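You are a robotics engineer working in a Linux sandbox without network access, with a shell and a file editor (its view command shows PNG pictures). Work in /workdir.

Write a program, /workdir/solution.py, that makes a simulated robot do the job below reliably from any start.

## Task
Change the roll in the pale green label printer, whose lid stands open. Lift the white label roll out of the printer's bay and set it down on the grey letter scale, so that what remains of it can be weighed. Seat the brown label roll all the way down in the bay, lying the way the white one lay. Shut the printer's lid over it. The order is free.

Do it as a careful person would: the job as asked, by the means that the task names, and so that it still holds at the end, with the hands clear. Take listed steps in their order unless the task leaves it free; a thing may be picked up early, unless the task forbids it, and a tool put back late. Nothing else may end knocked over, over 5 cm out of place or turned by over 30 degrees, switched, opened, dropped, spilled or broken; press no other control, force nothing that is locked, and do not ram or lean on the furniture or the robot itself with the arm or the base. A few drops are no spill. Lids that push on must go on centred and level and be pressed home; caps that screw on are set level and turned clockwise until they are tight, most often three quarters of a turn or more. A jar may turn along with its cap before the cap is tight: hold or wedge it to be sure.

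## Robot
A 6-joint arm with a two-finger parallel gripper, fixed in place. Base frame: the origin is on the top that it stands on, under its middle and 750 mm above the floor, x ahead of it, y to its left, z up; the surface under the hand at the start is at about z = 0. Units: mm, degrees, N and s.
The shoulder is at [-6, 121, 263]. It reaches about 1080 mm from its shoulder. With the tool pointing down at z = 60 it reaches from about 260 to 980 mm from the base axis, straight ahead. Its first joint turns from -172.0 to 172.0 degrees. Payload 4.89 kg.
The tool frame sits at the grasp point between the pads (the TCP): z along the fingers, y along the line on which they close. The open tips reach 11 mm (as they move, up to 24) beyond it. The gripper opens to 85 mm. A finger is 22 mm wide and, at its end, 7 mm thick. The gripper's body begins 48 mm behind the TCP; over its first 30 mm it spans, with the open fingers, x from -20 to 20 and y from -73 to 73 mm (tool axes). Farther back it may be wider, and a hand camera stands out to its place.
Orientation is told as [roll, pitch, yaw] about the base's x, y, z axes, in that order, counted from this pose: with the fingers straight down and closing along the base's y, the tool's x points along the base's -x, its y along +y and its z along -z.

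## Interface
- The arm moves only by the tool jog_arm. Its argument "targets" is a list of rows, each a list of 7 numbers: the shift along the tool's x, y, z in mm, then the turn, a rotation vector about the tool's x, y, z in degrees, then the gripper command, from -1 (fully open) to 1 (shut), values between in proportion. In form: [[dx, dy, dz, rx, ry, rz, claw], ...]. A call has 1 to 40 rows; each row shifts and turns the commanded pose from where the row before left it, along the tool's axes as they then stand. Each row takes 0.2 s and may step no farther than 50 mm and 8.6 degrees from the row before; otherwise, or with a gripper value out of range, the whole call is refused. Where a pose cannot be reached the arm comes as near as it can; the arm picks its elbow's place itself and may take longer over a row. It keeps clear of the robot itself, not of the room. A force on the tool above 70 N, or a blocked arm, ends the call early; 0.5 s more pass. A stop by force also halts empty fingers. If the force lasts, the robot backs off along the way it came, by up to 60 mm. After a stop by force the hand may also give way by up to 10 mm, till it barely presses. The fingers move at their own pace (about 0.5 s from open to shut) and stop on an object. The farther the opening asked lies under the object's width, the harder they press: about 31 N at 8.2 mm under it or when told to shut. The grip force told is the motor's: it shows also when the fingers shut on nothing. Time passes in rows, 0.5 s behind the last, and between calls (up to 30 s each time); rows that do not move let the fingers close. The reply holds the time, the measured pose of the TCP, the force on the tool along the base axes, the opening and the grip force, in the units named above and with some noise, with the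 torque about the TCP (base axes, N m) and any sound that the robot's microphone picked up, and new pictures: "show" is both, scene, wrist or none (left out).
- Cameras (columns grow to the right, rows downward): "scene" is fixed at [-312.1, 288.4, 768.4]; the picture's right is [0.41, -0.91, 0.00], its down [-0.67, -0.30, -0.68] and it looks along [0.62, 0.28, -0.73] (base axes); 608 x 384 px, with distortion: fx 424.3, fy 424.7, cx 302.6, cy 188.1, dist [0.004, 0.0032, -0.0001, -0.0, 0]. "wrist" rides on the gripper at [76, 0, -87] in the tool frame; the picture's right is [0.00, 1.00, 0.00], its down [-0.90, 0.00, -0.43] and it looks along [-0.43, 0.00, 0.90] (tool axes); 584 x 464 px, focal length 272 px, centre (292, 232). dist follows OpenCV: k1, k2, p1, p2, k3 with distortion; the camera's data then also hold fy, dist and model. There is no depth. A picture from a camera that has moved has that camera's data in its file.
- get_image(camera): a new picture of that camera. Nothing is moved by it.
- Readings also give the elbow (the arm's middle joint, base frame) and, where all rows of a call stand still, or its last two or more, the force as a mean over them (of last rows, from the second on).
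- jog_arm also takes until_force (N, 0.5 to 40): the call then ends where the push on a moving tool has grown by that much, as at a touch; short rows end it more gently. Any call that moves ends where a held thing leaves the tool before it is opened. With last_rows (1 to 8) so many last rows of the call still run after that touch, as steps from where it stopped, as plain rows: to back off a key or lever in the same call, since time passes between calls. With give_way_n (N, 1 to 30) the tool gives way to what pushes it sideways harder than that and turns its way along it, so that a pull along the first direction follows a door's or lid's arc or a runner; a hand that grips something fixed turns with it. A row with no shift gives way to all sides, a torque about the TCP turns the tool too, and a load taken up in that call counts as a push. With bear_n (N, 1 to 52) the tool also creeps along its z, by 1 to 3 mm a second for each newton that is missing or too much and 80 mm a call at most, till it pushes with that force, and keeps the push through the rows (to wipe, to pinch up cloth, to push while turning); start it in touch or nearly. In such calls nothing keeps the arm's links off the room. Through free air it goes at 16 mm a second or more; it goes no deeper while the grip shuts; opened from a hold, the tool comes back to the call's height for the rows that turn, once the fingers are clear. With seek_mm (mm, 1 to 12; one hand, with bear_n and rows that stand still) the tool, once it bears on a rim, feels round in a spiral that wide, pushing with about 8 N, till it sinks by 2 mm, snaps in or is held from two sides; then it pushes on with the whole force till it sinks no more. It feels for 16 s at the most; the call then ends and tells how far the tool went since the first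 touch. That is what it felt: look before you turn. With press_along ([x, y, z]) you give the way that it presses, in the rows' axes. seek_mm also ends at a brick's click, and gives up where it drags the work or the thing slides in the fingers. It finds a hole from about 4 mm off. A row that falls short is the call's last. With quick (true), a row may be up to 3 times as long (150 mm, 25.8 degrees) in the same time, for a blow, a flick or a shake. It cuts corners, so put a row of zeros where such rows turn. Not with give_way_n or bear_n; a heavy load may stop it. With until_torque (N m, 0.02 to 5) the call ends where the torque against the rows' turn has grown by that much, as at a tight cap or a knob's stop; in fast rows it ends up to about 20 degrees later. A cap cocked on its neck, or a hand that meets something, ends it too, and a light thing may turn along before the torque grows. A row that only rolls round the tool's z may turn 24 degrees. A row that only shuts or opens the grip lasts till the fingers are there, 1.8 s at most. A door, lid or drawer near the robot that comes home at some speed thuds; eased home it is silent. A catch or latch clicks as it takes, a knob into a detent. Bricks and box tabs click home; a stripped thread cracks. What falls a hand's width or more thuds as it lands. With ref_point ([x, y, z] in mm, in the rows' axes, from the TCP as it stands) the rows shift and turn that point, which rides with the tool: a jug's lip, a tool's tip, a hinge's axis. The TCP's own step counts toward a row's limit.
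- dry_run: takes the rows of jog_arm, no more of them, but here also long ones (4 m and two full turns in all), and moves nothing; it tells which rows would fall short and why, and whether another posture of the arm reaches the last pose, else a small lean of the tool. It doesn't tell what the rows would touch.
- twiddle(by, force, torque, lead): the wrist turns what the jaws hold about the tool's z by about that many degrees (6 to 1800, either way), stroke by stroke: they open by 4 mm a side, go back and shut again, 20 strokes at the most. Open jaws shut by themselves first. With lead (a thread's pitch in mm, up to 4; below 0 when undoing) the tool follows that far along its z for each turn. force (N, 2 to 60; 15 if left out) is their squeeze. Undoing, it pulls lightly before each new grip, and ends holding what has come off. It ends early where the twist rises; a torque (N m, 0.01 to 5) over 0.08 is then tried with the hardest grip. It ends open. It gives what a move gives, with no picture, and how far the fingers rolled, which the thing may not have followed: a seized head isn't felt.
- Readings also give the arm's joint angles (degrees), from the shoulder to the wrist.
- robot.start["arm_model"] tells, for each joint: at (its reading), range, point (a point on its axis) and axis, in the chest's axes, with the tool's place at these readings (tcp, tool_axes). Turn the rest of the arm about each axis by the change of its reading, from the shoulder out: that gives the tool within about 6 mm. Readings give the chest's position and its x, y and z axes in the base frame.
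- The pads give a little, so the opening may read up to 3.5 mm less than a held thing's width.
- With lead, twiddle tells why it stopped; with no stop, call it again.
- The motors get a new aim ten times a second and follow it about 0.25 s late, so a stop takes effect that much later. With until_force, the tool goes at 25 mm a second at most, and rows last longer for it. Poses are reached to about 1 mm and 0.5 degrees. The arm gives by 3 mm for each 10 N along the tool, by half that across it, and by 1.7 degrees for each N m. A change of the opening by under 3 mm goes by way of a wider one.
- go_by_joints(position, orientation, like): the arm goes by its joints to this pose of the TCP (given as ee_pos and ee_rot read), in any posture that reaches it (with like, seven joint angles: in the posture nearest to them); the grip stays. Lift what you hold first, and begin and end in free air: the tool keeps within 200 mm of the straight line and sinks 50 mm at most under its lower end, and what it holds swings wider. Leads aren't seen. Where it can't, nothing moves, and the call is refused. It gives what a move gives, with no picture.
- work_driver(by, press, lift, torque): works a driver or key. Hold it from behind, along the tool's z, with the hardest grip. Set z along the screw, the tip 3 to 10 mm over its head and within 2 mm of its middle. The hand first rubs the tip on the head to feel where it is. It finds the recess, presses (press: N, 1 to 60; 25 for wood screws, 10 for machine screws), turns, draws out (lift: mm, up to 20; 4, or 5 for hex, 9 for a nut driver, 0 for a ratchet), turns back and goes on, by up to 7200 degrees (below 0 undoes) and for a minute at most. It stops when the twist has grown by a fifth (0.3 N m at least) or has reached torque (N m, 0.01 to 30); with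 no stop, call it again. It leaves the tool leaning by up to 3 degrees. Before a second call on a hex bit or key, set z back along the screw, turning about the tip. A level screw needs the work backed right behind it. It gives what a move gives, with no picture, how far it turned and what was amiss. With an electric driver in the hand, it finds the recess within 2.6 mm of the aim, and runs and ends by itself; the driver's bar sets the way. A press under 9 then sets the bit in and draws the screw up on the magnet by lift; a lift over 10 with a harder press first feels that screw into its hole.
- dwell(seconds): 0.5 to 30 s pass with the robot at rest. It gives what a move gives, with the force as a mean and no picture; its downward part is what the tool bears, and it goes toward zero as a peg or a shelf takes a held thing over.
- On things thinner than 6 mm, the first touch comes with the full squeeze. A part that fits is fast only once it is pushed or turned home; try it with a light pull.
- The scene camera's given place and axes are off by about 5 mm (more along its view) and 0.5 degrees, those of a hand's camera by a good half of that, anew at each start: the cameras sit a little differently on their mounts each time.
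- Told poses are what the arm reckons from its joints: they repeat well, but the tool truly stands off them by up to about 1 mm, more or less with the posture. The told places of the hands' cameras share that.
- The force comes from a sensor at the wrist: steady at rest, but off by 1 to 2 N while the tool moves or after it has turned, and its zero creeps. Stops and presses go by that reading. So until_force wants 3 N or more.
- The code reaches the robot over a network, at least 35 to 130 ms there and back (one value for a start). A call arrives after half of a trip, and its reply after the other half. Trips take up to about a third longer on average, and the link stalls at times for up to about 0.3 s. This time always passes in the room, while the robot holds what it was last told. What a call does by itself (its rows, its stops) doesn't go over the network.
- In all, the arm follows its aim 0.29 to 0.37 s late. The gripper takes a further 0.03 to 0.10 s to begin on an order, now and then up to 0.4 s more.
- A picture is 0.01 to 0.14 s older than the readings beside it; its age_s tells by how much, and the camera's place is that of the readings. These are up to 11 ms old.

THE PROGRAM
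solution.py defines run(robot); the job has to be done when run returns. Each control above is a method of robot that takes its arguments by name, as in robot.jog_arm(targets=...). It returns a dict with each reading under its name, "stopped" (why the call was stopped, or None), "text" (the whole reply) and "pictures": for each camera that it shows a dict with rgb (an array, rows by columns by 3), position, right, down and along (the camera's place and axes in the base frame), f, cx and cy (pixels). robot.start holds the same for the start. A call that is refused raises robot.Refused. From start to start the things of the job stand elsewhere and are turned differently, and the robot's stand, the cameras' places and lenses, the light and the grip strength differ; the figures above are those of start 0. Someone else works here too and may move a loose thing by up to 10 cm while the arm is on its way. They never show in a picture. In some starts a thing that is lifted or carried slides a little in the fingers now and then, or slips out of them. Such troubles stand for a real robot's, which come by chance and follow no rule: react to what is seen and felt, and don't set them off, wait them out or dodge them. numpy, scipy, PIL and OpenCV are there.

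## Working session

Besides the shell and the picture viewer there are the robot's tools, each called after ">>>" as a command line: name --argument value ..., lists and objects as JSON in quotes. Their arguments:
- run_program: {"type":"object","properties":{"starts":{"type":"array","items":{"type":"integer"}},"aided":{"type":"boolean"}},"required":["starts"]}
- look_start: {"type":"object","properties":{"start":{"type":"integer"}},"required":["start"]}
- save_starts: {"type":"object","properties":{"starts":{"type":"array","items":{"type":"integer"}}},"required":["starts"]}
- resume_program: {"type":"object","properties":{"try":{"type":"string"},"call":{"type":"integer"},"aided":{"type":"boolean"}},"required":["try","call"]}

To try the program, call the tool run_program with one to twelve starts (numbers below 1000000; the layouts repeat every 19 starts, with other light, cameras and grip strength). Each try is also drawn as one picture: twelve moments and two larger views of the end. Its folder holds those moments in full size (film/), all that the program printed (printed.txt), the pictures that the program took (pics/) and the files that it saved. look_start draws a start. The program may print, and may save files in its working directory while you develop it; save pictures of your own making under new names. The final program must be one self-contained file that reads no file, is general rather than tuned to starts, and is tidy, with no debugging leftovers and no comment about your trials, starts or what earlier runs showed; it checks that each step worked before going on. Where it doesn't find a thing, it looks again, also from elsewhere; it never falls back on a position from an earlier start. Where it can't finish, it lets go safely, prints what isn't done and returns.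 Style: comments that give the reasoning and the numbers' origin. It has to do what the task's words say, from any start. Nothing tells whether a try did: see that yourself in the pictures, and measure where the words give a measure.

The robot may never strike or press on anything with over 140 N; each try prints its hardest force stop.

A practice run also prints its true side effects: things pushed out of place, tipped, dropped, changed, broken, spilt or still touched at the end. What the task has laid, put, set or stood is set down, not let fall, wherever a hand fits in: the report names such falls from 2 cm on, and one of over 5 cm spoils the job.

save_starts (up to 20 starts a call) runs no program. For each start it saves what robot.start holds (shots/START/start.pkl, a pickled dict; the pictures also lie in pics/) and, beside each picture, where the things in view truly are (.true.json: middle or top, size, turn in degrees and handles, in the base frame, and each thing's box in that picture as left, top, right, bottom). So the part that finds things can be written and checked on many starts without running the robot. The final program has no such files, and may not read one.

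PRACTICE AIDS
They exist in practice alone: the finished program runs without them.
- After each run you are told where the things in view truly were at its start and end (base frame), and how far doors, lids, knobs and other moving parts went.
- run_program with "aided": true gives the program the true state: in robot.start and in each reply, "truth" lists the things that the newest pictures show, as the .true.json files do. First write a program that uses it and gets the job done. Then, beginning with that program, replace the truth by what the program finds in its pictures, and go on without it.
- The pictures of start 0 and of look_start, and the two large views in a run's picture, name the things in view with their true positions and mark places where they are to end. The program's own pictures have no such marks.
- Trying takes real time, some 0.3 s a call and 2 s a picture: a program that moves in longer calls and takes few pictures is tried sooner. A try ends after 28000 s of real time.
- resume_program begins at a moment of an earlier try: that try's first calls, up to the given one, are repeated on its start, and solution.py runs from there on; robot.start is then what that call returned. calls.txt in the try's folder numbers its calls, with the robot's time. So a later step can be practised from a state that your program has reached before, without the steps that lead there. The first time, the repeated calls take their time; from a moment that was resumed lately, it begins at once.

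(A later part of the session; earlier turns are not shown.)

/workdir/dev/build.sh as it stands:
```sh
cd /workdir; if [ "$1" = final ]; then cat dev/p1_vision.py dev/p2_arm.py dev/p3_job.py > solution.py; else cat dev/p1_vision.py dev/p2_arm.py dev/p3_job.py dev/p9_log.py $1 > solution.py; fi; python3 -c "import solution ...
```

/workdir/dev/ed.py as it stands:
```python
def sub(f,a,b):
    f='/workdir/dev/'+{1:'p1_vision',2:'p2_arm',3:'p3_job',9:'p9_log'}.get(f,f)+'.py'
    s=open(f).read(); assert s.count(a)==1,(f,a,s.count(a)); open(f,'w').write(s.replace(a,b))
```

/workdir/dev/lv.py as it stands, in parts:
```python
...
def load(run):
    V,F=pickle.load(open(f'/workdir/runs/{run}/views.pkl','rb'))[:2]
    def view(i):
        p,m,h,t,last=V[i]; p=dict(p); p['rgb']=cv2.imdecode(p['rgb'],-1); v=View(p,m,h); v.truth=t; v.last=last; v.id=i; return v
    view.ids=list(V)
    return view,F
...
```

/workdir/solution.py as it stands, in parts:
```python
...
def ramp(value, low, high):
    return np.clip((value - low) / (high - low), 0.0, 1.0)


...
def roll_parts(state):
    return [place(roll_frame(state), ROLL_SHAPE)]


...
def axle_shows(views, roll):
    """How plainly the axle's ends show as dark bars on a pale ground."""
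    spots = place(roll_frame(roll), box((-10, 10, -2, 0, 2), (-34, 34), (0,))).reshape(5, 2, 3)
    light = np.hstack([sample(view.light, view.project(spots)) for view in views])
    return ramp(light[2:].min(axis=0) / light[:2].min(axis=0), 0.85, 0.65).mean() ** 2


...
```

View /tmp/v.png

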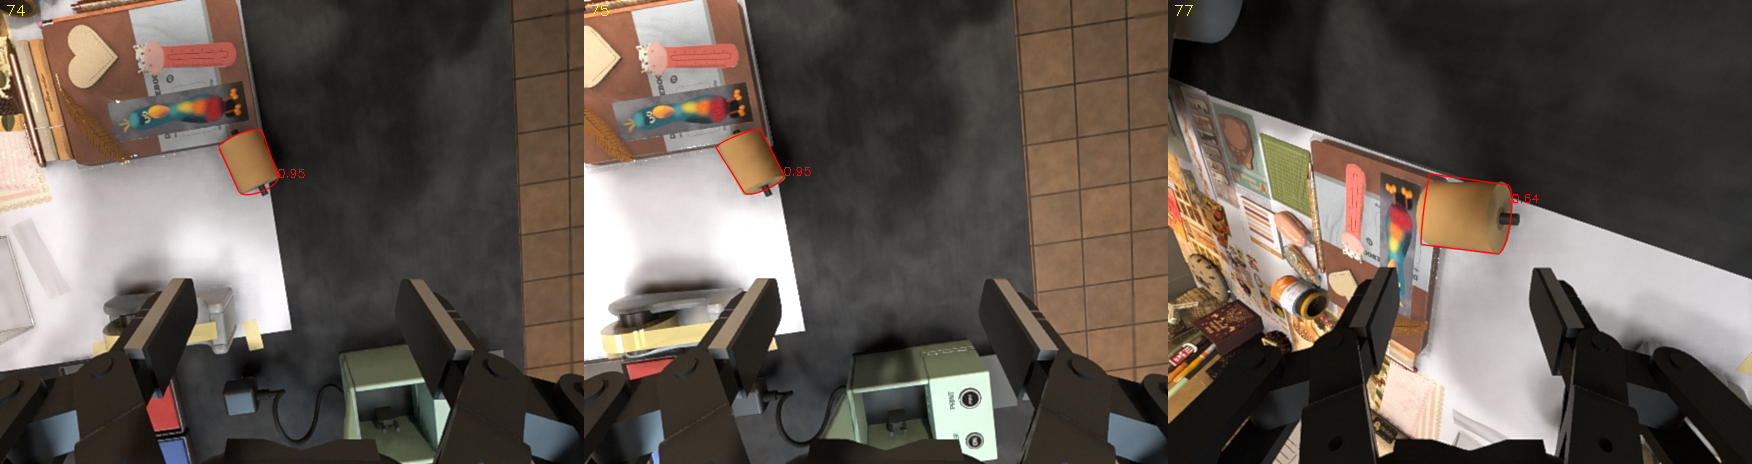

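```bash
cd /workdir/dev && python3 - <<'E'
from ed import sub
sub(1,'''    if kind.is_roll:            # a glint on the pan can swallow a third of the outline
        support += axle_shows(views, state) / 3
''','''    if kind.is_roll:
        # A glint on the pan can swallow a third of the outline: the axle makes up for
        # it. A wrong slope can fit as well as the right one, but sinks into the desk.
        sunk = ramp(roll_parts(state)[0][:, 2].min(), -4, -14)
        support += (axle_shows(views, state) - sunk) / 3
''')
E
cd .. && bash dev/build.sh final && md5sum solution.py && awk 'length>118' solution.py; sed -n '/^class Arm/,/^# -------.*keeping off/p' solution.py | head -120
```

```text
f84ada64748ee7a2b803a9a2d1f6eb90  solution.py
class Arm:
    """Moves the hand to poses in the base frame and watches the grip."""

    WRIST_OFFSET = 127.0        # the hand rides this far left of the first joint's plane
    HAND_LENGTH = 230.0         # from the wrist to the TCP
    # The arm meets the robot's body if the wrist comes nearer to the first
    # joint's axis than 280 with the hand low, or 400 with it high.
    NEAREST_LOW, NEAREST_HIGH = 315.0, 405.0

    def __init__(self, robot):
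        self.robot = robot
        self.reply = robot.start
        self.hub = np.array(robot.start["arm_model"]["point"][0][:2])
        self.aim = self.pose    # rows count from the commanded pose, not the measured one
        self.claw = -1.0
        self.held = None        # the kind of roll between the fingers
        self.held_width = 0.0

    @property
    def pose(self):
        roll, pitch, yaw = self.reply["ee_rot"]
        return frame(self.reply["ee_pos"], yaw, pitch, roll) @ FINGERS_DOWN

    @property
    def opening(self):
        return self.reply["width"]

    def polar(self, point):
        x, y = np.asarray(point)[:2] - self.hub
        return np.hypot(x, y), np.degrees(np.arctan2(y, x))

    def from_polar(self, radius, bearing, height):
        return place(frame((*self.hub, height), yaw=bearing), (radius, 0, 0))

    def outwards(self, pose, distance):
        return shifted(pose, (*distance * unit(pose[:2, 3] - self.hub), 0))

    def first_and_last_joint(self, pose):
        radius, bearing = self.polar(pose[:3, 3])
        first = bearing - np.degrees(np.arcsin(min(self.WRIST_OFFSET / radius, 1.0)))
        return first, wrap(first - heading_of(pose))

    def turning(self, start, end):
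        """The swing about the vertical and the tip that lead from one pose to
        another. The swing goes the way round that keeps the last joint off its ends."""
        first, last = np.subtract(self.first_and_last_joint(end), self.first_and_last_joint(start))
        swing = first - last
        return swing, difference(start, frame(yaw=-swing) @ end)[1]

    def line(self, start, end, step, turn_step, via):
        """Evenly spaced poses from start to end, both included. The swing comes as early as it can."""
        swing, tip = self.turning(start, end)
        corners = np.array([start[:3, 3], *via, end[:3, 3]])
        gone = np.r_[0, np.cumsum(np.linalg.norm(np.diff(corners, axis=0), axis=1))]
        count = np.ceil(max(gone[-1] / step, (abs(swing) + np.linalg.norm(tip)) / turn_step, 1))
        most, poses = count * turn_step - np.linalg.norm(tip), []
        for share in np.arange(count + 1) / count:
            pose = frame(yaw=np.clip(swing, -most * share, most * share)) @ stepped(start, (0, 0, 0), tip * share)
            pose[:3, 3] = [np.interp(share * gone[-1], gone, values) for values in corners.T]
            poses.append(pose)
        return poses

    def round_base(self, start, end):
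        """Points that lead a wide sweep round the arm's base, drawn in and high."""
        radii, bearings = zip(self.polar(start[:3, 3]), self.polar(end[:3, 3]))
        count = int(np.ptp(bearings) / 15)
        return [self.from_polar(max(min(radii), self.NEAREST_HIGH), bearing, max(start[2, 3], end[2, 3]))
                for bearing in np.linspace(*bearings, count + 1)] if count > 2 else []

    def way_up(self, pose):
        """Back along the fingers, and once over small things also away from the arm's base."""
        way = [at_height(pose, height) for height in (OVER_SMALL_THINGS, TRAVEL_HEIGHT) if pose[2, 3] < height - 5]
        if way:
            radius, _ = self.polar(backed_off(way[-1], self.HAND_LENGTH)[:3, 3])
            way[-1] = self.outwards(way[-1], max(self.NEAREST_HIGH - radius, 0.0))
        return way

    def route(self, target):
        """Up, across and down."""
        return [*self.way_up(self.aim), *reversed(self.way_up(target)), target]

    def path(self, targets, step):
        poses = [self.aim]
        for end in targets:
            poses += self.line(poses[-1], end, step, ROW_TURN, self.round_base(poses[-1], end))[1:]
        return poses

    def rows(self, poses):
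        return [np.concatenate([*difference(a, b), [self.claw]]).tolist() for a, b in zip(poses, poses[1:])]

    def reaches(self, *targets):
        """Asks about the very rows that a move would send, thinned out to one call's worth."""
        poses = self.path(targets, BRISK)
        kept = np.unique(np.linspace(0, len(poses) - 1, CALL_ROWS + 1).round().astype(int))
        try:
            reply = self.robot.dry_run(targets=self.rows([poses[index] for index in kept]))
        except self.robot.Refused:
            return False
        return "would fall short" not in reply["text"]

    def _jog(self, poses, **options):
        """Gives the reason if the move was stopped, else None."""
        try:
            self.reply = self.robot.jog_arm(targets=self.rows(poses), **options)
        except self.robot.Refused as refusal:
            raise Trouble(f"a move was refused: {refusal}") from refusal
        # Poses are reached to about 1 mm, so a reading only trims the reckoned
        # aim; after a stop the aim is where the tool is.
        stopped, (shift, turn) = self.reply["stopped"], difference(poses[-1], self.pose)
        off = max(np.linalg.norm(shift), 2 * np.linalg.norm(turn))
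        trust = 1.0 if stopped or off > 1.5 else 0.35
        self.aim = stepped(poses[-1], trust * shift, trust * turn)
        # A held thing may read 3.5 under its width.
        if self.held and (self.opening < self.held_width - 6 or "left the tool" in (stopped or "")):
            lost, self.held = self.held, None
            raise Slipped(lost)
        if off > 10 and not stopped:            # over a metre of travel, reckoning errs by 5
            raise Trouble("a pose was out of reach")
        return stopped
```

>>> run_program --starts '[2000,2001,2002,2003,2004,2005,2006,2007,2008,2009]'

```text
start 2000: the program ran to its end; ended at 243 s after 116 calls; force stops 0; side effects: none; picture: runs/035_start2000/film.png
truly, at the start (base frame, mm): white label roll middle [543.0, 447.0, 34.0], turned -135.0 degrees; letter scale pan top [928.0, 387.0, 18.0], turned -135.0 degrees; kraft label roll middle [224.0, 214.0, 24.0], turned -13.0 degrees; label printer lid middle [585.0, 405.0, 117.0], turned to 105.0 degrees (shut 0.0, open 105.0); bird bookmark middle [415.0, 58.0, 15.0], turned -135.0 degrees; zebra bookmark middle [361.0, 32.0, 15.0], turned -135.0 degrees; wrapped notebook middle [406.0, 18.0, 8.0], turned -135.0 degrees; metal feather bookmark middle [476.0, -14.0, 16.0], turned -135.0 degrees; tape dispenser middle [619.0, 180.0, 36.0], turned -49.0 degrees; heart corner bookmark middle [421.0, -47.0, 16.0], turned -135.0 degrees; highlighter cap middle [521.0, -34.0, 6.0], turned -135.0 degrees; label printer plug middle [643.0, 304.0, 22.0], turned -135.0 degrees; glitter pen middle [337.0, -43.0, 6.0], turned 135.0 degrees; pencil middle [360.0, -52.0, 4.0], turned 135.0 degrees; highlighter cap middle [532.0, -46.0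, 6.0], turned -135.0 degrees; label printer cord middle [615.0, 371.0, 34.0]
truly, at the end (base frame, mm): white label roll middle [933.0, 387.0, 42.0], turned -66.0 degrees; letter scale pan top [928.0, 387.0, 18.0], turned -135.0 degrees; label printer lid middle [544.0, 446.0, 73.0], turned to -0.0 degrees (shut 0.0, open 105.0); letter scale tare button middle [816.0, 421.0, 19.0], slid to -0.0 (shut 0.0, open 2.0); rubber stamp middle [771.0, 488.0, 39.0], turned -135.0 degrees; letter scale middle [916.0, 400.0, 9.0], turned -135.0 degrees; ink pad middle [836.0, 270.0, 8.0], turned -135.0 degrees; stapler arm middle [879.0, 589.0, 41.0], turned to -0.0 degrees (shut 0.0, open 9.0); label printer plug middle [643.0, 304.0, 22.0], turned -135.0 degrees; label printer cord middle [615.0, 371.0, 34.0]; stapler middle [880.0, 590.0, 16.0], turned -129.0 degrees; ink pad middle [754.0, 188.0, 8.0], turned -135.0 degrees; tape dispenser middle [619.0, 180.0, 36.0], turned -49.0 degrees; trinket dish middle [1064.0, 117.0, 162.0], turned -135.0 degrees; dial middle [1138.0, 191.0, 198.0], turned to 0.0 degrees (shut 0.0, open 355.0); clips drawer middle [1048.0, 117.0, 100.0], slid to 0.0 (shut 0.0, open 110.0)
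truly, parts that move: label printer lid turns from 0 (shut) to 105 (open) degrees: 105 at the start, -0 to 105 on the way, -0 at the end; printer power key slides from 0 (shut) to 2 (open) mm: -0 at the start, -0 to -0 on the way, -0 at the end; print key slides from 0 (shut) to 2 (open) mm: -0 at the start, -0 to -0 on the way, -0 at the end; letter scale tare button slides from 0 (shut) to 2 (open) mm: -0 at the start, -0 to -0 on the way, -0 at the end; stapler arm turns from 0 (shut) to 9 (open) degrees: -0 at the start, -0 to -0 on the way, -0 at the end; clips drawer slides from 0 (shut) to 110 (open) mm: 0 at the start, 0 to 0 on the way, 0 at the end; tapes drawer slides from 0 (shut) to 110 (open) mm: 0 at the start, 0 to 0 on the way, 0 at the end; erasers drawer slides from 0 (shut) to 110 (open) mm: 0 at the start, 0 to 0 on the way, 0 at the end
the fingers did not close squarely on the brown roll
done: white roll on the scale
done: brown roll seated
done: lid shut

start 2001: the program ran to its end; ended at 212 s after 102 calls; force stops 0; side effects: none; picture: runs/035_start2001/film.png
truly, at the start (base frame, mm): white label roll middle [508.0, 411.0, 34.0], turned -135.0 degrees; letter scale pan top [893.0, 352.0, 18.0], turned -135.0 degrees; kraft label roll middle [344.0, 414.0, 24.0], turned 39.0 degrees; roll bay top [508.0, 411.0, 8.0], turned -135.0 degrees; label printer lid middle [549.0, 370.0, 117.0], turned to 105.0 degrees (shut 0.0, open 105.0); metal feather bookmark middle [440.0, -49.0, 16.0], turned -135.0 degrees; heart corner bookmark middle [386.0, -82.0, 16.0], turned -135.0 degrees; highlighter cap middle [486.0, -69.0, 6.0], turned -135.0 degrees; highlighter middle [448.0, -107.0, 6.0], turned -135.0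 degrees; bird bookmark middle [380.0, 23.0, 15.0], turned -135.0 degrees; highlighter cap middle [496.0, -82.0, 6.0], turned -135.0 degrees; wrapped notebook middle [370.0, -18.0, 8.0], turned -135.0 degrees; highlighter middle [458.0, -120.0, 6.0], turned -135.0 degrees; stylus pen middle [473.0, -127.0, 6.0], turned -135.0 degrees; glitter washi tape middle [390.0, -173.0, 20.0], turned -128.0 degrees; zebra bookmark middle [326.0, -3.0, 15.0], turned -135.0 degrees
truly, at the end (base frame, mm): white label roll middle [898.0, 354.0, 42.0], turned -67.0 degrees; letter scale pan top [893.0, 352.0, 18.0], turned -135.0 degrees; label printer lid middle [510.0, 411.0, 73.0], turned to -0.0 degrees (shut 0.0, open 105.0); letter scale tare button middle [781.0, 386.0, 19.0], slid to -0.0 (shut 0.0, open 2.0); letter scale middle [880.0, 364.0, 9.0], turned -135.0 degrees; rubber stamp middle [735.0, 453.0, 39.0], turned -135.0 degrees; stapler arm middle [844.0, 554.0, 41.0], turned to -0.0 degrees (shut 0.0, open 9.0); ink pad middle [800.0, 235.0, 8.0], turned -135.0 degrees; stapler middle [845.0, 555.0, 16.0], turned -129.0 degrees; label printer plug middle [608.0, 269.0, 22.0], turned -135.0 degrees; label printer cord middle [581.0, 336.0, 34.0]; ink pad middle [718.0, 153.0, 8.0], turned -135.0 degrees; dial middle [1103.0, 156.0, 198.0], turned to 0.0 degrees (shut 0.0, open 355.0); timer middle [1103.0, 156.0, 167.0], turned -135.0 degrees; tapes drawer middle [1099.0, 168.0, 100.0], slid to 0.0 (shut 0.0, open 110.0); clips drawer middle [1013.0, 82.0, 100.0], slid to 0.0 (shut 0.0, open 110.0)
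truly, parts that move: label printer lid turns from 0 (shut) to 105 (open) degrees: 105 at the start, -0 to 105 on the way, -0 at the end; printer power key slides from 0 (shut) to 2 (open) mm: -0 at the start, -0 to -0 on the way, -0 at the end; print key slides from 0 (shut) to 2 (open) mm: -0 at the start, -0 to -0 on the way, -0 at the end; letter scale tare button slides from 0 (shut) to 2 (open) mm: -0 at the start, -0 to -0 on the way, -0 at the end; stapler arm turns from 0 (shut) to 9 (open) degrees: -0 at the start, -0 to -0 on the way, -0 at the end; dial turns from 0 (shut) to 355 (open) degrees: 0 at the start, 0 to 0 on the way, 0 at the end; clips drawer slides from 0 (shut) to 110 (open) mm: 0 at the start, 0 to 0 on the way, 0 at the end; tapes drawer slides from 0 (shut) to 110 (open) mm: 0 at the start, 0 to 0 on the way, 0 at the end
done: white roll on the scale
done: brown roll seated
done: lid shut

start 2002: the program ran to its end; ended at 320 s after 164 calls; force stops 0; side effects: none; picture: runs/035_start2002/film.png
truly, at the start (base frame, mm): white label roll middle [69.0, 750.0, 34.0], turned -90.0 degrees; letter scale pan top [383.0, 980.0, 18.0], turned -90.0 degrees; kraft label roll middle [59.0, 439.0, 24.0], turned -30.0 degrees; label printer lid middle [127.0, 750.0, 117.0], turned to 105.0 degrees (shut 0.0, open 105.0); bird bookmark middle [252.0, 384.0, 15.0], turned -90.0 degrees; metal feather bookmark middle [346.0, 376.0, 16.0], turned -90.0 degrees; zebra bookmark middle [233.0, 328.0, 15.0], turned -90.0 degrees; wrapped notebook middle [274.0, 349.0, 8.0], turned -90.0 degrees; heart corner bookmark middle [331.0, 315.0, 16.0], turned -90.0 degrees; highlighter cap middle [393.0, 394.0, 6.0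], turned -90.0 degrees; highlighter cap middle [409.0, 393.0, 6.0], turned -90.0 degrees; highlighter middle [393.0, 341.0, 6.0], turned -90.0 degrees; pencil middle [292.0, 268.0, 4.0], turned -180.0 degrees; highlighter middle [409.0, 339.0, 6.0], turned -90.0 degrees; glitter pen middle [268.0, 258.0, 6.0], turned 180.0 degrees; stylus pen middle [425.0, 344.0, 6.0], turned -90.0 degrees
truly, at the end (base frame, mm): white label roll middle [380.0, 975.0, 42.0], turned -18.0 degrees; letter scale pan top [383.0, 980.0, 18.0], turned -90.0 degrees; label printer lid middle [70.0, 749.0, 73.0], turned to -0.0 degrees (shut 0.0, open 105.0); label printer plug middle [240.0, 720.0, 22.0], turned -90.0 degrees; letter scale tare button middle [279.0, 925.0, 19.0], slid to -0.0 (shut 0.0, open 2.0); label printer cord middle [173.0, 747.0, 34.0]; ink pad middle [400.0, 832.0, 8.0], turned -90.0 degrees; rubber stamp middle [200.0, 940.0, 39.0], turned -90.0 degrees; ink pad middle [400.0, 716.0, 8.0], turned -90.0 degrees; letter scale middle [365.0, 980.0, 9.0], turned -90.0 degrees; tape dispenser middle [310.0, 615.0, 36.0], turned -4.0 degrees; glue stick middle [535.0, 720.0, 49.0], turned -90.0 degrees; stapler arm middle [205.0, 1089.0, 41.0], turned to -0.0 degrees (shut 0.0, open 9.0); label printer middle [16.0, 749.0, 35.0], turned -90.0 degrees; stapler middle [205.0, 1090.0, 16.0], turned -84.0 degrees; printer power key middle [-12.0, 774.0, 70.0], slid to -0.0 (shut 0.0, open 2.0)
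truly, parts that move: label printer lid turns from 0 (shut) to 105 (open) degrees: 105 at the start, -0 to 105 on the way, -0 at the end; printer power key slides from 0 (shut) to 2 (open) mm: -0 at the start, -0 to -0 on the way, -0 at the end; print key slides from 0 (shut) to 2 (open) mm: -0 at the start, -0 to -0 on the way, -0 at the end; letter scale tare button slides from 0 (shut) to 2 (open) mm: -0 at the start, -0 to -0 on the way, -0 at the end; stapler arm turns from 0 (shut) to 9 (open) degrees: -0 at the start, -0 to -0 on the way, -0 at the end; tapes drawer slides from 0 (shut) to 110 (open) mm: 0 at the start, 0 to 0 on the way, 0 at the end; erasers drawer slides from 0 (shut) to 110 (open) mm: 0 at the start, 0 to 0 on the way, 0 at the end
the white roll slipped out of the fingers
the brown roll slipped out of the fingers
the brown roll slipped out of the fingers
done: white roll on the scale
done: brown roll seated
done: lid shut

start 2003: the program ran to its end; ended at 282 s after 145 calls; force stops 0; side effects: none; picture: runs/035_start2003/film.png
truly, at the start (base frame, mm): white label roll middle [750.0, -68.0, 34.0], turned -180.0 degrees; letter scale pan top [980.0, -383.0, 18.0], turned 180.0 degrees; kraft label roll middle [400.0, 34.0, 24.0], turned -138.0 degrees; roll bay top [750.0, -68.0, 8.0], turned -180.0 degrees; label printer lid middle [750.0, -127.0, 117.0], turned to 105.0 degrees (shut 0.0, open 105.0); print key middle [725.0, 12.0, 70.0], slid to -0.0 (shut 0.0, open 2.0); printer power key middle [775.0, 12.0, 70.0], slid to -0.0 (shut 0.0, open 2.0); label printer middle [750.0, -16.0, 35.0], turned -180.0 degrees
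truly, at the end (base frame, mm): white label roll middle [982.0, -382.0, 42.0], turned -112.0 degrees; letter scale pan top [980.0, -383.0, 18.0], turned -180.0 degrees; label printer lid middle [751.0, -70.0, 73.0], turned to -0.0 degrees (shut 0.0, open 105.0); letter scale tare button middle [925.0, -279.0, 19.0], slid to -0.0 (shut 0.0, open 2.0); rubber stamp middle [940.0, -200.0, 39.0], turned 180.0 degrees; ink pad middle [832.0, -400.0, 8.0], turned 180.0 degrees; label printer plug middle [720.0, -240.0, 22.0], turned 180.0 degrees; label printer cord middle [748.0, -173.0, 34.0]; letter scale middle [980.0, -365.0, 9.0], turned -180.0 degrees; ink pad middle [716.0, -400.0, 8.0], turned 180.0 degrees; stapler arm middle [1089.0, -205.0, 41.0], turned to -0.0 degrees (shut 0.0, open 9.0); stapler middle [1090.0, -205.0, 16.0], turned -174.0 degrees; tape dispenser middle [615.0, -310.0, 36.0], turned -94.0 degrees; glue stick middle [720.0, -535.0, 49.0], turned -180.0 degrees; printer power key middle [776.0, 12.0, 70.0], slid to -0.0 (shut 0.0, open 2.0); label printer middle [751.0, -16.0, 35.0], turned -180.0 degrees
truly, parts that move: label printer lid turns from 0 (shut) to 105 (open) degrees: 105 at the start, -0 to 105 on the way, -0 at the end; print key slides from 0 (shut) to 2 (open) mm: -0 at the start, -0 to -0 on the way, -0 at the end; printer power key slides from 0 (shut) to 2 (open) mm: -0 at the start, -0 to -0 on the way, -0 at the end; letter scale tare button slides from 0 (shut) to 2 (open) mm: -0 at the start, -0 to -0 on the way, -0 at the end; stapler arm turns from 0 (shut) to 9 (open) degrees: -0 at the start, -0 to -0 on the way, -0 at the end; tapes drawer slides from 0 (shut) to 110 (open) mm: 0 at the start, 0 to 0 on the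 way, 0 at the end; erasers drawer slides from 0 (shut) to 110 (open) mm: 0 at the start, 0 to 0 on the way, 0 at the end; clips drawer slides from 0 (shut) to 110 (open) mm: 0 at the start, 0 to 0 on the way, 0 at the end
the white roll slipped out of the fingers
the fingers did not close squarely on the white roll
done: white roll on the scale
done: brown roll seated
done: lid shut

start 2004: the program ran to its end; ended at 232 s after 117 calls; force stops 0; side effects: none; picture: runs/035_start2004/film.png
truly, at the start (base frame, mm): white label roll middle [750.0, -68.0, 34.0], turned -180.0 degrees; letter scale pan top [980.0, -383.0, 18.0], turned 180.0 degrees; kraft label roll middle [459.0, 30.0, 24.0], turned -158.0 degrees; label printer lid middle [750.0, -127.0, 117.0], turned to 105.0 degrees (shut 0.0, open 105.0); metal feather bookmark middle [377.0, -346.0, 16.0], turned 180.0 degrees; bird bookmark middle [385.0, -252.0, 15.0], turned 180.0 degrees; highlighter cap middle [394.0, -392.0, 6.0], turned 180.0 degrees; tape dispenser middle [615.0, -310.0, 36.0], turned -94.0 degrees; highlighter cap middle [393.0, -409.0, 6.0], turned 180.0 degrees; heart corner bookmark middle [315.0, -331.0, 16.0], turned 180.0 degrees; wrapped notebook middle [349.0, -274.0, 8.0], turned 180.0 degrees; zebra bookmark middle [329.0, -233.0, 15.0], turned 180.0 degrees; highlighter middle [341.0, -392.0, 6.0], turned 180.0 degrees; empty wrapper middle [522.0, -462.0, 1.0], its own corners [[567.0, -436.0, 0.0], [470.0, -459.0, 1.0], [477.0, -488.0, 1.0], [574.0, -464.0, 1.0]], 100% lying open; stylus pen middle [344.0, -425.0, 6.0], turned 180.0 degrees; highlighter middle [340.0, -409.0, 6.0], turned 180.0 degrees
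truly, at the end (base frame, mm): white label roll middle [982.0, -384.0, 42.0], turned -113.0 degrees; letter scale pan top [980.0, -383.0, 18.0], turned 180.0 degrees; label printer lid middle [750.0, -70.0, 73.0], turned to -0.0 degrees (shut 0.0, open 105.0); letter scale tare button middle [925.0, -279.0, 19.0], slid to -0.0 (shut 0.0, open 2.0); rubber stamp middle [940.0, -200.0, 39.0], turned 180.0 degrees; ink pad middle [832.0, -400.0, 8.0], turned 180.0 degrees; label printer plug middle [720.0, -240.0, 22.0], turned 180.0 degrees; label printer cord middle [748.0, -173.0, 34.0]; letter scale middle [980.0, -365.0, 9.0], turned 180.0 degrees; ink pad middle [716.0, -400.0, 8.0], turned 180.0 degrees; stapler arm middle [1089.0, -205.0, 41.0], turned to -0.0 degrees (shut 0.0, open 9.0); stapler middle [1090.0, -205.0, 16.0], turned -174.0 degrees; tape dispenser middle [615.0, -310.0, 36.0], turned -94.0 degrees; glue stick middle [720.0, -535.0, 49.0], turned -180.0 degrees; printer power key middle [775.0, 12.0, 70.0], slid to -0.0 (shut 0.0, open 2.0); label printer middle [750.0, -16.0, 35.0], turned -180.0 degrees
truly, parts that move: label printer lid turns from 0 (shut) to 105 (open) degrees: 105 at the start, -0 to 105 on the way, -0 at the end; printer power key slides from 0 (shut) to 2 (open) mm: -0 at the start, -0 to -0 on the way, -0 at the end; print key slides from 0 (shut) to 2 (open) mm: -0 at the start, -0 to -0 on the way, -0 at the end; letter scale tare button slides from 0 (shut) to 2 (open) mm: -0 at the start, -0 to -0 on the way, -0 at the end; stapler arm turns from 0 (shut) to 9 (open) degrees: -0 at the start, -0 to -0 on the way, -0 at the end; clips drawer slides from 0 (shut) to 110 (open) mm: 0 at the start, 0 to 0 on the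 way, 0 at the end; badges drawer slides from 0 (shut) to 110 (open) mm: 0 at the start, 0 to 0 on the way, 0 at the end; tapes drawer slides from 0 (shut) to 110 (open) mm: 0 at the start, 0 to 0 on the way, 0 at the end
the brown roll slipped out of the fingers
done: white roll on the scale
done: brown roll seated
done: lid shut

start 2005: the program ran to its end; ended at 204 s after 95 calls; force stops 0; side effects: none; picture: runs/035_start2005/film.png
truly, at the start (base frame, mm): white label roll middle [473.0, 376.0, 34.0], turned -135.0 degrees; letter scale pan top [858.0, 316.0, 18.0], turned -135.0 degrees; kraft label roll middle [329.0, 162.0, 24.0], turned -128.0 degrees; roll bay top [473.0, 376.0, 8.0], turned -135.0 degrees; label printer lid middle [514.0, 334.0, 117.0], turned to 105.0 degrees (shut 0.0, open 105.0); acrylic organiser middle [673.0, -112.0, 75.0], turned -135.0 degrees; empty wrapper middle [590.0, -63.0, 1.0], its own corners [[603.0, -13.0, 0.0], [551.0, -98.0, 1.0], [576.0, -114.0, 1.0], [628.0, -28.0, 1.0]], 100% lying open; highlighter cap middle [461.0, -117.0, 6.0], turned -135.0 degrees; metal feather bookmark middle [405.0, -85.0, 16.0], turned -135.0 degrees; highlighter cap middle [450.0, -105.0, 6.0], turned -135.0 degrees; book middle [827.0, -44.0, 118.0], turned -45.0 degrees; star stencil middle [597.0, -334.0, 91.0], turned -135.0 degrees; stylus pen middle [438.0, -163.0, 6.0], turned -135.0 degrees; tape dispenser middle [548.0, 110.0, 36.0], turned -49.0 degrees; lined lace paper middle [542.0, -195.0, 1.0], its own corners [[516.0, -105.0, 1.0], [462.0, -147.0, 1.0], [569.0, -284.0, 1.0], [623.0, -242.0, 1.0]], 100% lying open; pencil case flap middle [590.0, -268.0, 38.0], turned to -0.0 degrees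 (shut 0.0, open 110.0)
truly, at the end (base frame, mm): white label roll middle [858.0, 316.0, 42.0], turned -69.0 degrees; letter scale pan top [858.0, 316.0, 18.0], turned -135.0 degrees; label printer lid middle [474.0, 376.0, 73.0], turned to -0.0 degrees (shut 0.0, open 105.0); letter scale middle [845.0, 329.0, 9.0], turned -135.0 degrees; letter scale tare button middle [745.0, 351.0, 19.0], slid to -0.0 (shut 0.0, open 2.0); stapler arm middle [809.0, 519.0, 41.0], turned to -0.0 degrees (shut 0.0, open 9.0); rubber stamp middle [700.0, 417.0, 39.0], turned -135.0 degrees; stapler middle [810.0, 520.0, 16.0], turned -129.0 degrees; ink pad middle [765.0, 200.0, 8.0], turned -135.0 degrees; dial middle [1068.0, 120.0, 198.0], turned to 0.0 degrees (shut 0.0, open 355.0); timer middle [1068.0, 120.0, 167.0], turned -135.0 degrees; tapes drawer middle [1064.0, 133.0, 100.0], slid to 0.0 (shut 0.0, open 110.0); badge press plunger middle [1032.0, 637.0, 163.0], slid to -0.0 (shut 0.0, open 46.0); rose badge blank middle [909.0, 612.0, 3.0], turned -135.0 degrees; trinket dish middle [993.0, 46.0, 162.0], turned -135.0 degrees; label printer plug middle [573.0, 233.0, 22.0], turned -135.0 degrees
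truly, parts that move: label printer lid turns from 0 (shut) to 105 (open) degrees: 105 at the start, -0 to 105 on the way, -0 at the end; pencil case flap turns from 0 (shut) to 110 (open) degrees: -0 at the start, -0 to -0 on the way, -0 at the end; printer power key slides from 0 (shut) to 2 (open) mm: -0 at the start, -0 to -0 on the way, -0 at the end; print key slides from 0 (shut) to 2 (open) mm: -0 at the start, -0 to -0 on the way, -0 at the end; letter scale tare button slides from 0 (shut) to 2 (open) mm: -0 at the start, -0 to -0 on the way, -0 at the end; stapler arm turns from 0 (shut) to 9 (open) degrees: -0 at the start, -0 to -0 on the way, -0 at the end; dial turns from 0 (shut) to 355 (open) degrees: 0 at the start, 0 to 0 on the way, 0 at the end; tapes drawer slides from 0 (shut) to 110 (open) mm: 0 at the start, 0 to 0 on the way, 0 at the end
done: white roll on the scale
done: brown roll seated
done: lid shut

start 2006: the program ran to its end; ended at 201 s after 95 calls; force stops 0; side effects: none; picture: runs/035_start2006/film.png
truly, at the start (base frame, mm): white label roll middle [69.0, 600.0, 34.0], turned -90.0 degrees; letter scale pan top [383.0, 830.0, 18.0], turned -90.0 degrees; kraft label roll middle [90.0, 450.0, 24.0], turned 40.0 degrees; roll bay top [69.0, 600.0, 8.0], turned -90.0 degrees; label printer lid middle [127.0, 600.0, 117.0], turned to 105.0 degrees (shut 0.0, open 105.0); print key middle [-12.0, 575.0, 70.0], slid to -0.0 (shut 0.0, open 2.0); printer power key middle [-12.0, 625.0, 70.0], slid to -0.0 (shut 0.0, open 2.0)
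truly, at the end (base frame, mm): white label roll middle [387.0, 835.0, 42.0], turned -21.0 degrees; letter scale pan top [383.0, 830.0, 18.0], turned -90.0 degrees; label printer lid middle [70.0, 600.0, 73.0], turned to -0.0 degrees (shut 0.0, open 105.0); letter scale tare button middle [279.0, 775.0, 19.0], slid to -0.0 (shut 0.0, open 2.0); letter scale middle [365.0, 830.0, 9.0], turned -90.0 degrees; rubber stamp middle [200.0, 790.0, 39.0], turned -90.0 degrees; stapler arm middle [205.0, 939.0, 41.0], turned to -0.0 degrees (shut 0.0, open 9.0); ink pad middle [400.0, 682.0, 8.0], turned -90.0 degrees; stapler middle [205.0, 940.0, 16.0], turned -84.0 degrees; label printer plug middle [240.0, 570.0, 22.0], turned -90.0 degrees; label printer cord middle [173.0, 598.0, 34.0]; ink pad middle [400.0, 566.0, 8.0], turned -90.0 degrees; timer middle [670.0, 840.0, 167.0], turned -90.0 degrees; tapes drawer middle [658.0, 846.0, 100.0], slid to 0.0 (shut 0.0, open 110.0); trinket dish middle [670.0, 735.0, 162.0], turned -90.0 degrees; clips drawer middle [658.0, 724.0, 100.0], slid to 0.0 (shut 0.0, open 110.0)
truly, parts that move: label printer lid turns from 0 (shut) to 105 (open) degrees: 105 at the start, -0 to 105 on the way, -0 at the end; print key slides from 0 (shut) to 2 (open) mm: -0 at the start, -0 to -0 on the way, -0 at the end; printer power key slides from 0 (shut) to 2 (open) mm: -0 at the start, -0 to -0 on the way, -0 at the end; letter scale tare button slides from 0 (shut) to 2 (open) mm: -0 at the start, -0 to -0 on the way, -0 at the end; stapler arm turns from 0 (shut) to 9 (open) degrees: -0 at the start, -0 to -0 on the way, -0 at the end; tapes drawer slides from 0 (shut) to 110 (open) mm: 0 at the start, 0 to 0 on the way, 0 at the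 end; clips drawer slides from 0 (shut) to 110 (open) mm: 0 at the start, 0 to 0 on the way, 0 at the end; dial turns from 0 (shut) to 355 (open) degrees: 0 at the start, 0 to 0 on the way, 0 at the end
done: white roll on the scale
done: brown roll seated
done: lid shut

start 2007: the program ran to its end; ended at 236 s after 112 calls; force stops 0; side effects: none; picture: runs/035_start2007/film.png
truly, at the start (base frame, mm): white label roll middle [69.0, 700.0, 34.0], turned -90.0 degrees; letter scale pan top [383.0, 930.0, 18.0], turned -90.0 degrees; kraft label roll middle [17.0, 517.0, 24.0], turned 81.0 degrees; roll bay top [69.0, 700.0, 8.0], turned -90.0 degrees; label printer lid middle [127.0, 700.0, 117.0], turned to 105.0 degrees (shut 0.0, open 105.0); print key middle [-12.0, 675.0, 70.0], slid to -0.0 (shut 0.0, open 2.0); label printer cord middle [173.0, 698.0, 34.0]; printer power key middle [-12.0, 725.0, 70.0], slid to -0.0 (shut 0.0, open 2.0); label printer plug middle [240.0, 670.0, 22.0], turned -90.0 degrees; label printer middle [16.0, 700.0, 35.0], turned -90.0 degrees; tape dispenser middle [310.0, 565.0, 36.0], turned -4.0 degrees; ink pad middle [400.0, 666.0, 8.0], turned -90.0 degrees; bird bookmark middle [252.0, 334.0, 15.0], turned -90.0 degrees; rubber stamp middle [200.0, 890.0, 39.0], turned -90.0 degrees
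truly, at the end (base frame, mm): white label roll middle [381.0, 931.0, 42.0], turned -19.0 degrees; letter scale pan top [383.0, 930.0, 18.0], turned -90.0 degrees; label printer lid middle [70.0, 700.0, 73.0], turned to -0.0 degrees (shut 0.0, open 105.0); letter scale tare button middle [279.0, 875.0, 19.0], slid to -0.0 (shut 0.0, open 2.0); rubber stamp middle [200.0, 890.0, 39.0], turned -90.0 degrees; ink pad middle [400.0, 782.0, 8.0], turned -90.0 degrees; letter scale middle [365.0, 930.0, 9.0], turned -90.0 degrees; label printer plug middle [240.0, 670.0, 22.0], turned -90.0 degrees; label printer cord middle [173.0, 698.0, 34.0]; ink pad middle [400.0, 666.0, 8.0], turned -90.0 degrees; stapler arm middle [205.0, 1039.0, 41.0], turned to -0.0 degrees (shut 0.0, open 9.0); stapler middle [205.0, 1040.0, 16.0], turned -84.0 degrees; tape dispenser middle [310.0, 565.0, 36.0], turned -4.0 degrees; glue stick middle [535.0, 670.0, 49.0], turned -90.0 degrees; printer power key middle [-12.0, 725.0, 70.0], slid to -0.0 (shut 0.0, open 2.0); label printer middle [16.0, 700.0, 35.0], turned -90.0 degrees
truly, parts that move: label printer lid turns from 0 (shut) to 105 (open) degrees: 105 at the start, -0 to 105 on the way, -0 at the end; print key slides from 0 (shut) to 2 (open) mm: -0 at the start, -0 to -0 on the way, -0 at the end; printer power key slides from 0 (shut) to 2 (open) mm: -0 at the start, -0 to -0 on the way, -0 at the end; letter scale tare button slides from 0 (shut) to 2 (open) mm: -0 at the start, -0 to -0 on the way, -0 at the end; stapler arm turns from 0 (shut) to 9 (open) degrees: -0 at the start, -0 to -0 on the way, -0 at the end; clips drawer slides from 0 (shut) to 110 (open) mm: 0 at the start, 0 to 0 on the way, 0 at the end;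 badges drawer slides from 0 (shut) to 110 (open) mm: 0 at the start, 0 to 0 on the way, 0 at the end; tapes drawer slides from 0 (shut) to 110 (open) mm: 0 at the start, 0 to 0 on the way, 0 at the end
the fingers met something on their way to the brown roll
done: white roll on the scale
done: brown roll seated
done: lid shut

start 2008: the program ran to its end; ended at 203 s after 95 calls; force stops 0; side effects: none; picture: runs/035_start2008/film.png
truly, at the start (base frame, mm): white label roll middle [68.0, 650.0, 34.0], turned -90.0 degrees; letter scale pan top [383.0, 880.0, 18.0], turned -90.0 degrees; kraft label roll middle [45.0, 375.0, 24.0], turned 131.0 degrees; roll bay top [68.0, 650.0, 8.0], turned -90.0 degrees; label printer lid middle [127.0, 650.0, 117.0], turned to 105.0 degrees (shut 0.0, open 105.0); print key middle [-12.0, 625.0, 70.0], slid to -0.0 (shut 0.0, open 2.0); printer power key middle [-12.0, 675.0, 70.0], slid to -0.0 (shut 0.0, open 2.0)
truly, at the end (base frame, mm): white label roll middle [383.0, 886.0, 42.0], turned -20.0 degrees; letter scale pan top [383.0, 880.0, 18.0], turned -90.0 degrees; label printer lid middle [70.0, 651.0, 73.0], turned to -0.0 degrees (shut 0.0, open 105.0); letter scale tare button middle [279.0, 825.0, 19.0], slid to -0.0 (shut 0.0, open 2.0); rubber stamp middle [200.0, 840.0, 39.0], turned -90.0 degrees; letter scale middle [365.0, 880.0, 9.0], turned -90.0 degrees; ink pad middle [400.0, 732.0, 8.0], turned -90.0 degrees; stapler arm middle [205.0, 989.0, 41.0], turned to -0.0 degrees (shut 0.0, open 9.0); stapler middle [205.0, 990.0, 16.0], turned -84.0 degrees; label printer plug middle [240.0, 620.0, 22.0], turned -90.0 degrees; label printer cord middle [173.0,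 648.0, 34.0]; ink pad middle [400.0, 616.0, 8.0], turned -90.0 degrees; glue stick middle [535.0, 620.0, 49.0], turned -90.0 degrees; dial middle [670.0, 890.0, 198.0], turned to 0.0 degrees (shut 0.0, open 355.0); tape dispenser middle [310.0, 515.0, 36.0], turned -4.0 degrees; timer middle [670.0, 890.0, 167.0], turned -90.0 degrees
truly, parts that move: label printer lid turns from 0 (shut) to 105 (open) degrees: 105 at the start, -0 to 105 on the way, -0 at the end; print key slides from 0 (shut) to 2 (open) mm: -0 at the start, -0 to -0 on the way, -0 at the end; printer power key slides from 0 (shut) to 2 (open) mm: -0 at the start, -0 to -0 on the way, -0 at the end; letter scale tare button slides from 0 (shut) to 2 (open) mm: -0 at the start, -0 to -0 on the way, -0 at the end; stapler arm turns from 0 (shut) to 9 (open) degrees: -0 at the start, -0 to -0 on the way, -0 at the end; clips drawer slides from 0 (shut) to 110 (open) mm: 0 at the start, 0 to 0 on the way, 0 at the end; dial turns from 0 (shut) to 355 (open) degrees: 0 at the start, 0 to 0 on the way, 0 at the end; erasers drawer slides from 0 (shut) to 110 (open) mm: 0 at the start, 0 to 0 on the way, 0 at the end
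done: white roll on the scale
done: brown roll seated
done: lid shut

start 2009: the program ran to its end; ended at 199 s after 99 calls; force stops 0; side effects: none; picture: runs/035_start2009/film.png
truly, at the start (base frame, mm): white label roll middle [600.0, -68.0, 34.0], turned -180.0 degrees; letter scale pan top [830.0, -383.0, 18.0], turned 180.0 degrees; kraft label roll middle [359.0, 69.0, 24.0], turned -143.0 degrees; roll bay top [600.0, -68.0, 8.0], turned -180.0 degrees; label printer lid middle [600.0, -127.0, 117.0], turned to 105.0 degrees (shut 0.0, open 105.0); metal feather bookmark middle [227.0, -346.0, 16.0], turned 180.0 degrees; highlighter cap middle [244.0, -392.0, 6.0], turned 180.0 degrees; highlighter cap middle [243.0, -409.0, 6.0], turned 180.0 degrees; tape dispenser middle [465.0, -310.0, 36.0], turned -94.0 degrees; empty wrapper middle [372.0, -462.0, 1.0], its own corners [[417.0, -436.0, 0.0], [320.0, -459.0, 1.0], [327.0, -488.0, 1.0], [424.0, -464.0, 1.0]], 100% lying open; acrylic organiser middle [397.0, -555.0, 75.0], turned 180.0 degrees; bird bookmark middle [235.0, -252.0, 15.0], turned 180.0 degrees; heart corner bookmark middle [165.0, -331.0, 16.0], turned 180.0 degrees; stylus pen middle [194.0, -425.0, 6.0], turned 180.0 degrees; highlighter middle [191.0, -392.0, 6.0], turned 180.0 degrees; highlighter middle [190.0, -409.0, 6.0], turned 180.0 degrees
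truly, at the end (base frame, mm): white label roll middle [830.0, -382.0, 42.0], turned -117.0 degrees; letter scale pan top [830.0, -383.0, 18.0], turned 180.0 degrees; label printer lid middle [600.0, -70.0, 73.0], turned to -0.0 degrees (shut 0.0, open 105.0); letter scale middle [830.0, -365.0, 9.0], turned 180.0 degrees; letter scale tare button middle [775.0, -279.0, 19.0], slid to -0.0 (shut 0.0, open 2.0); stapler arm middle [939.0, -205.0, 41.0], turned to -0.0 degrees (shut 0.0, open 9.0); rubber stamp middle [790.0, -200.0, 39.0], turned 180.0 degrees; stapler middle [940.0, -205.0, 16.0], turned -174.0 degrees; ink pad middle [682.0, -400.0, 8.0], turned 180.0 degrees; dial middle [840.0, -670.0, 198.0], turned to 0.0 degrees (shut 0.0, open 355.0); timer middle [840.0, -670.0, 167.0], turned 180.0 degrees; tapes drawer middle [846.0, -658.0, 100.0], slid to 0.0 (shut 0.0, open 110.0); badge press plunger middle [1180.0, -280.0, 163.0], slid to -0.0 (shut 0.0, open 46.0); rose badge blank middle [1075.0, -210.0, 3.0], turned 180.0 degrees; label printer plug middle [570.0, -240.0, 22.0], turned 180.0 degrees; label printer cord middle [598.0, -173.0, 34.0]
truly, parts that move: label printer lid turns from 0 (shut) to 105 (open) degrees: 105 at the start, -0 to 105 on the way, -0 at the end; print key slides from 0 (shut) to 2 (open) mm: -0 at the start, -0 to -0 on the way, -0 at the end; printer power key slides from 0 (shut) to 2 (open) mm: -0 at the start, -0 to -0 on the way, -0 at the end; letter scale tare button slides from 0 (shut) to 2 (open) mm: -0 at the start, -0 to -0 on the way, -0 at the end; stapler arm turns from 0 (shut) to 9 (open) degrees: -0 at the start, -0 to -0 on the way, -0 at the end; dial turns from 0 (shut) to 355 (open) degrees: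 0 at the start, 0 to 0 on the way, 0 at the end; tapes drawer slides from 0 (shut) to 110 (open) mm: 0 at the start, 0 to 0 on the way, 0 at the end; clips drawer slides from 0 (shut) to 110 (open) mm: 0 at the start, 0 to 0 on the way, 0 at the end
done: white roll on the scale
done: brown roll seated
done: lid shut
```

```bash
cd /workdir && cat > dev/seat.py <<'E'
import sys,glob,json,cv2,numpy as np
tiles=[]
for d in sorted(sum([glob.glob(f'/workdir/runs/{p}_*') for p in sys.argv[1:]],[])):
    js=sorted(glob.glob(d+'/pics/*_wrist.json'))
    low=[j for j in js if json.load(open(j))['position'][2]<260]
    im=cv2.imread(low[-1][:-5]+'.png')[60:340,132:452].copy()
    cv2.putText(im,d.split('start')[1],(4,18),0,0.6,(0,255,255),2); tiles.append(im)
while len(tiles)%5: tiles.append(tiles[0]*0)
cv2.imwrite('/tmp/v.png',np.vstack([np.hstack(tiles[i:i+5]) for i in range(0,len(tiles),5)]))
E
head -c 400 runs/035_start2000/pics/000_wrist.json; python3 dev/seat.py 035
```

```text
{"position": [344.5, 169.5, 429.3], "right": [0.003, 1.0, -0.0], "down": [0.9027, -0.0027, 0.4302], "along": [0.4302, -0.0013, -0.9027], "f": 271.5, "cx": 292.0, "cy": 232.0, "age_s": 0.028}
```

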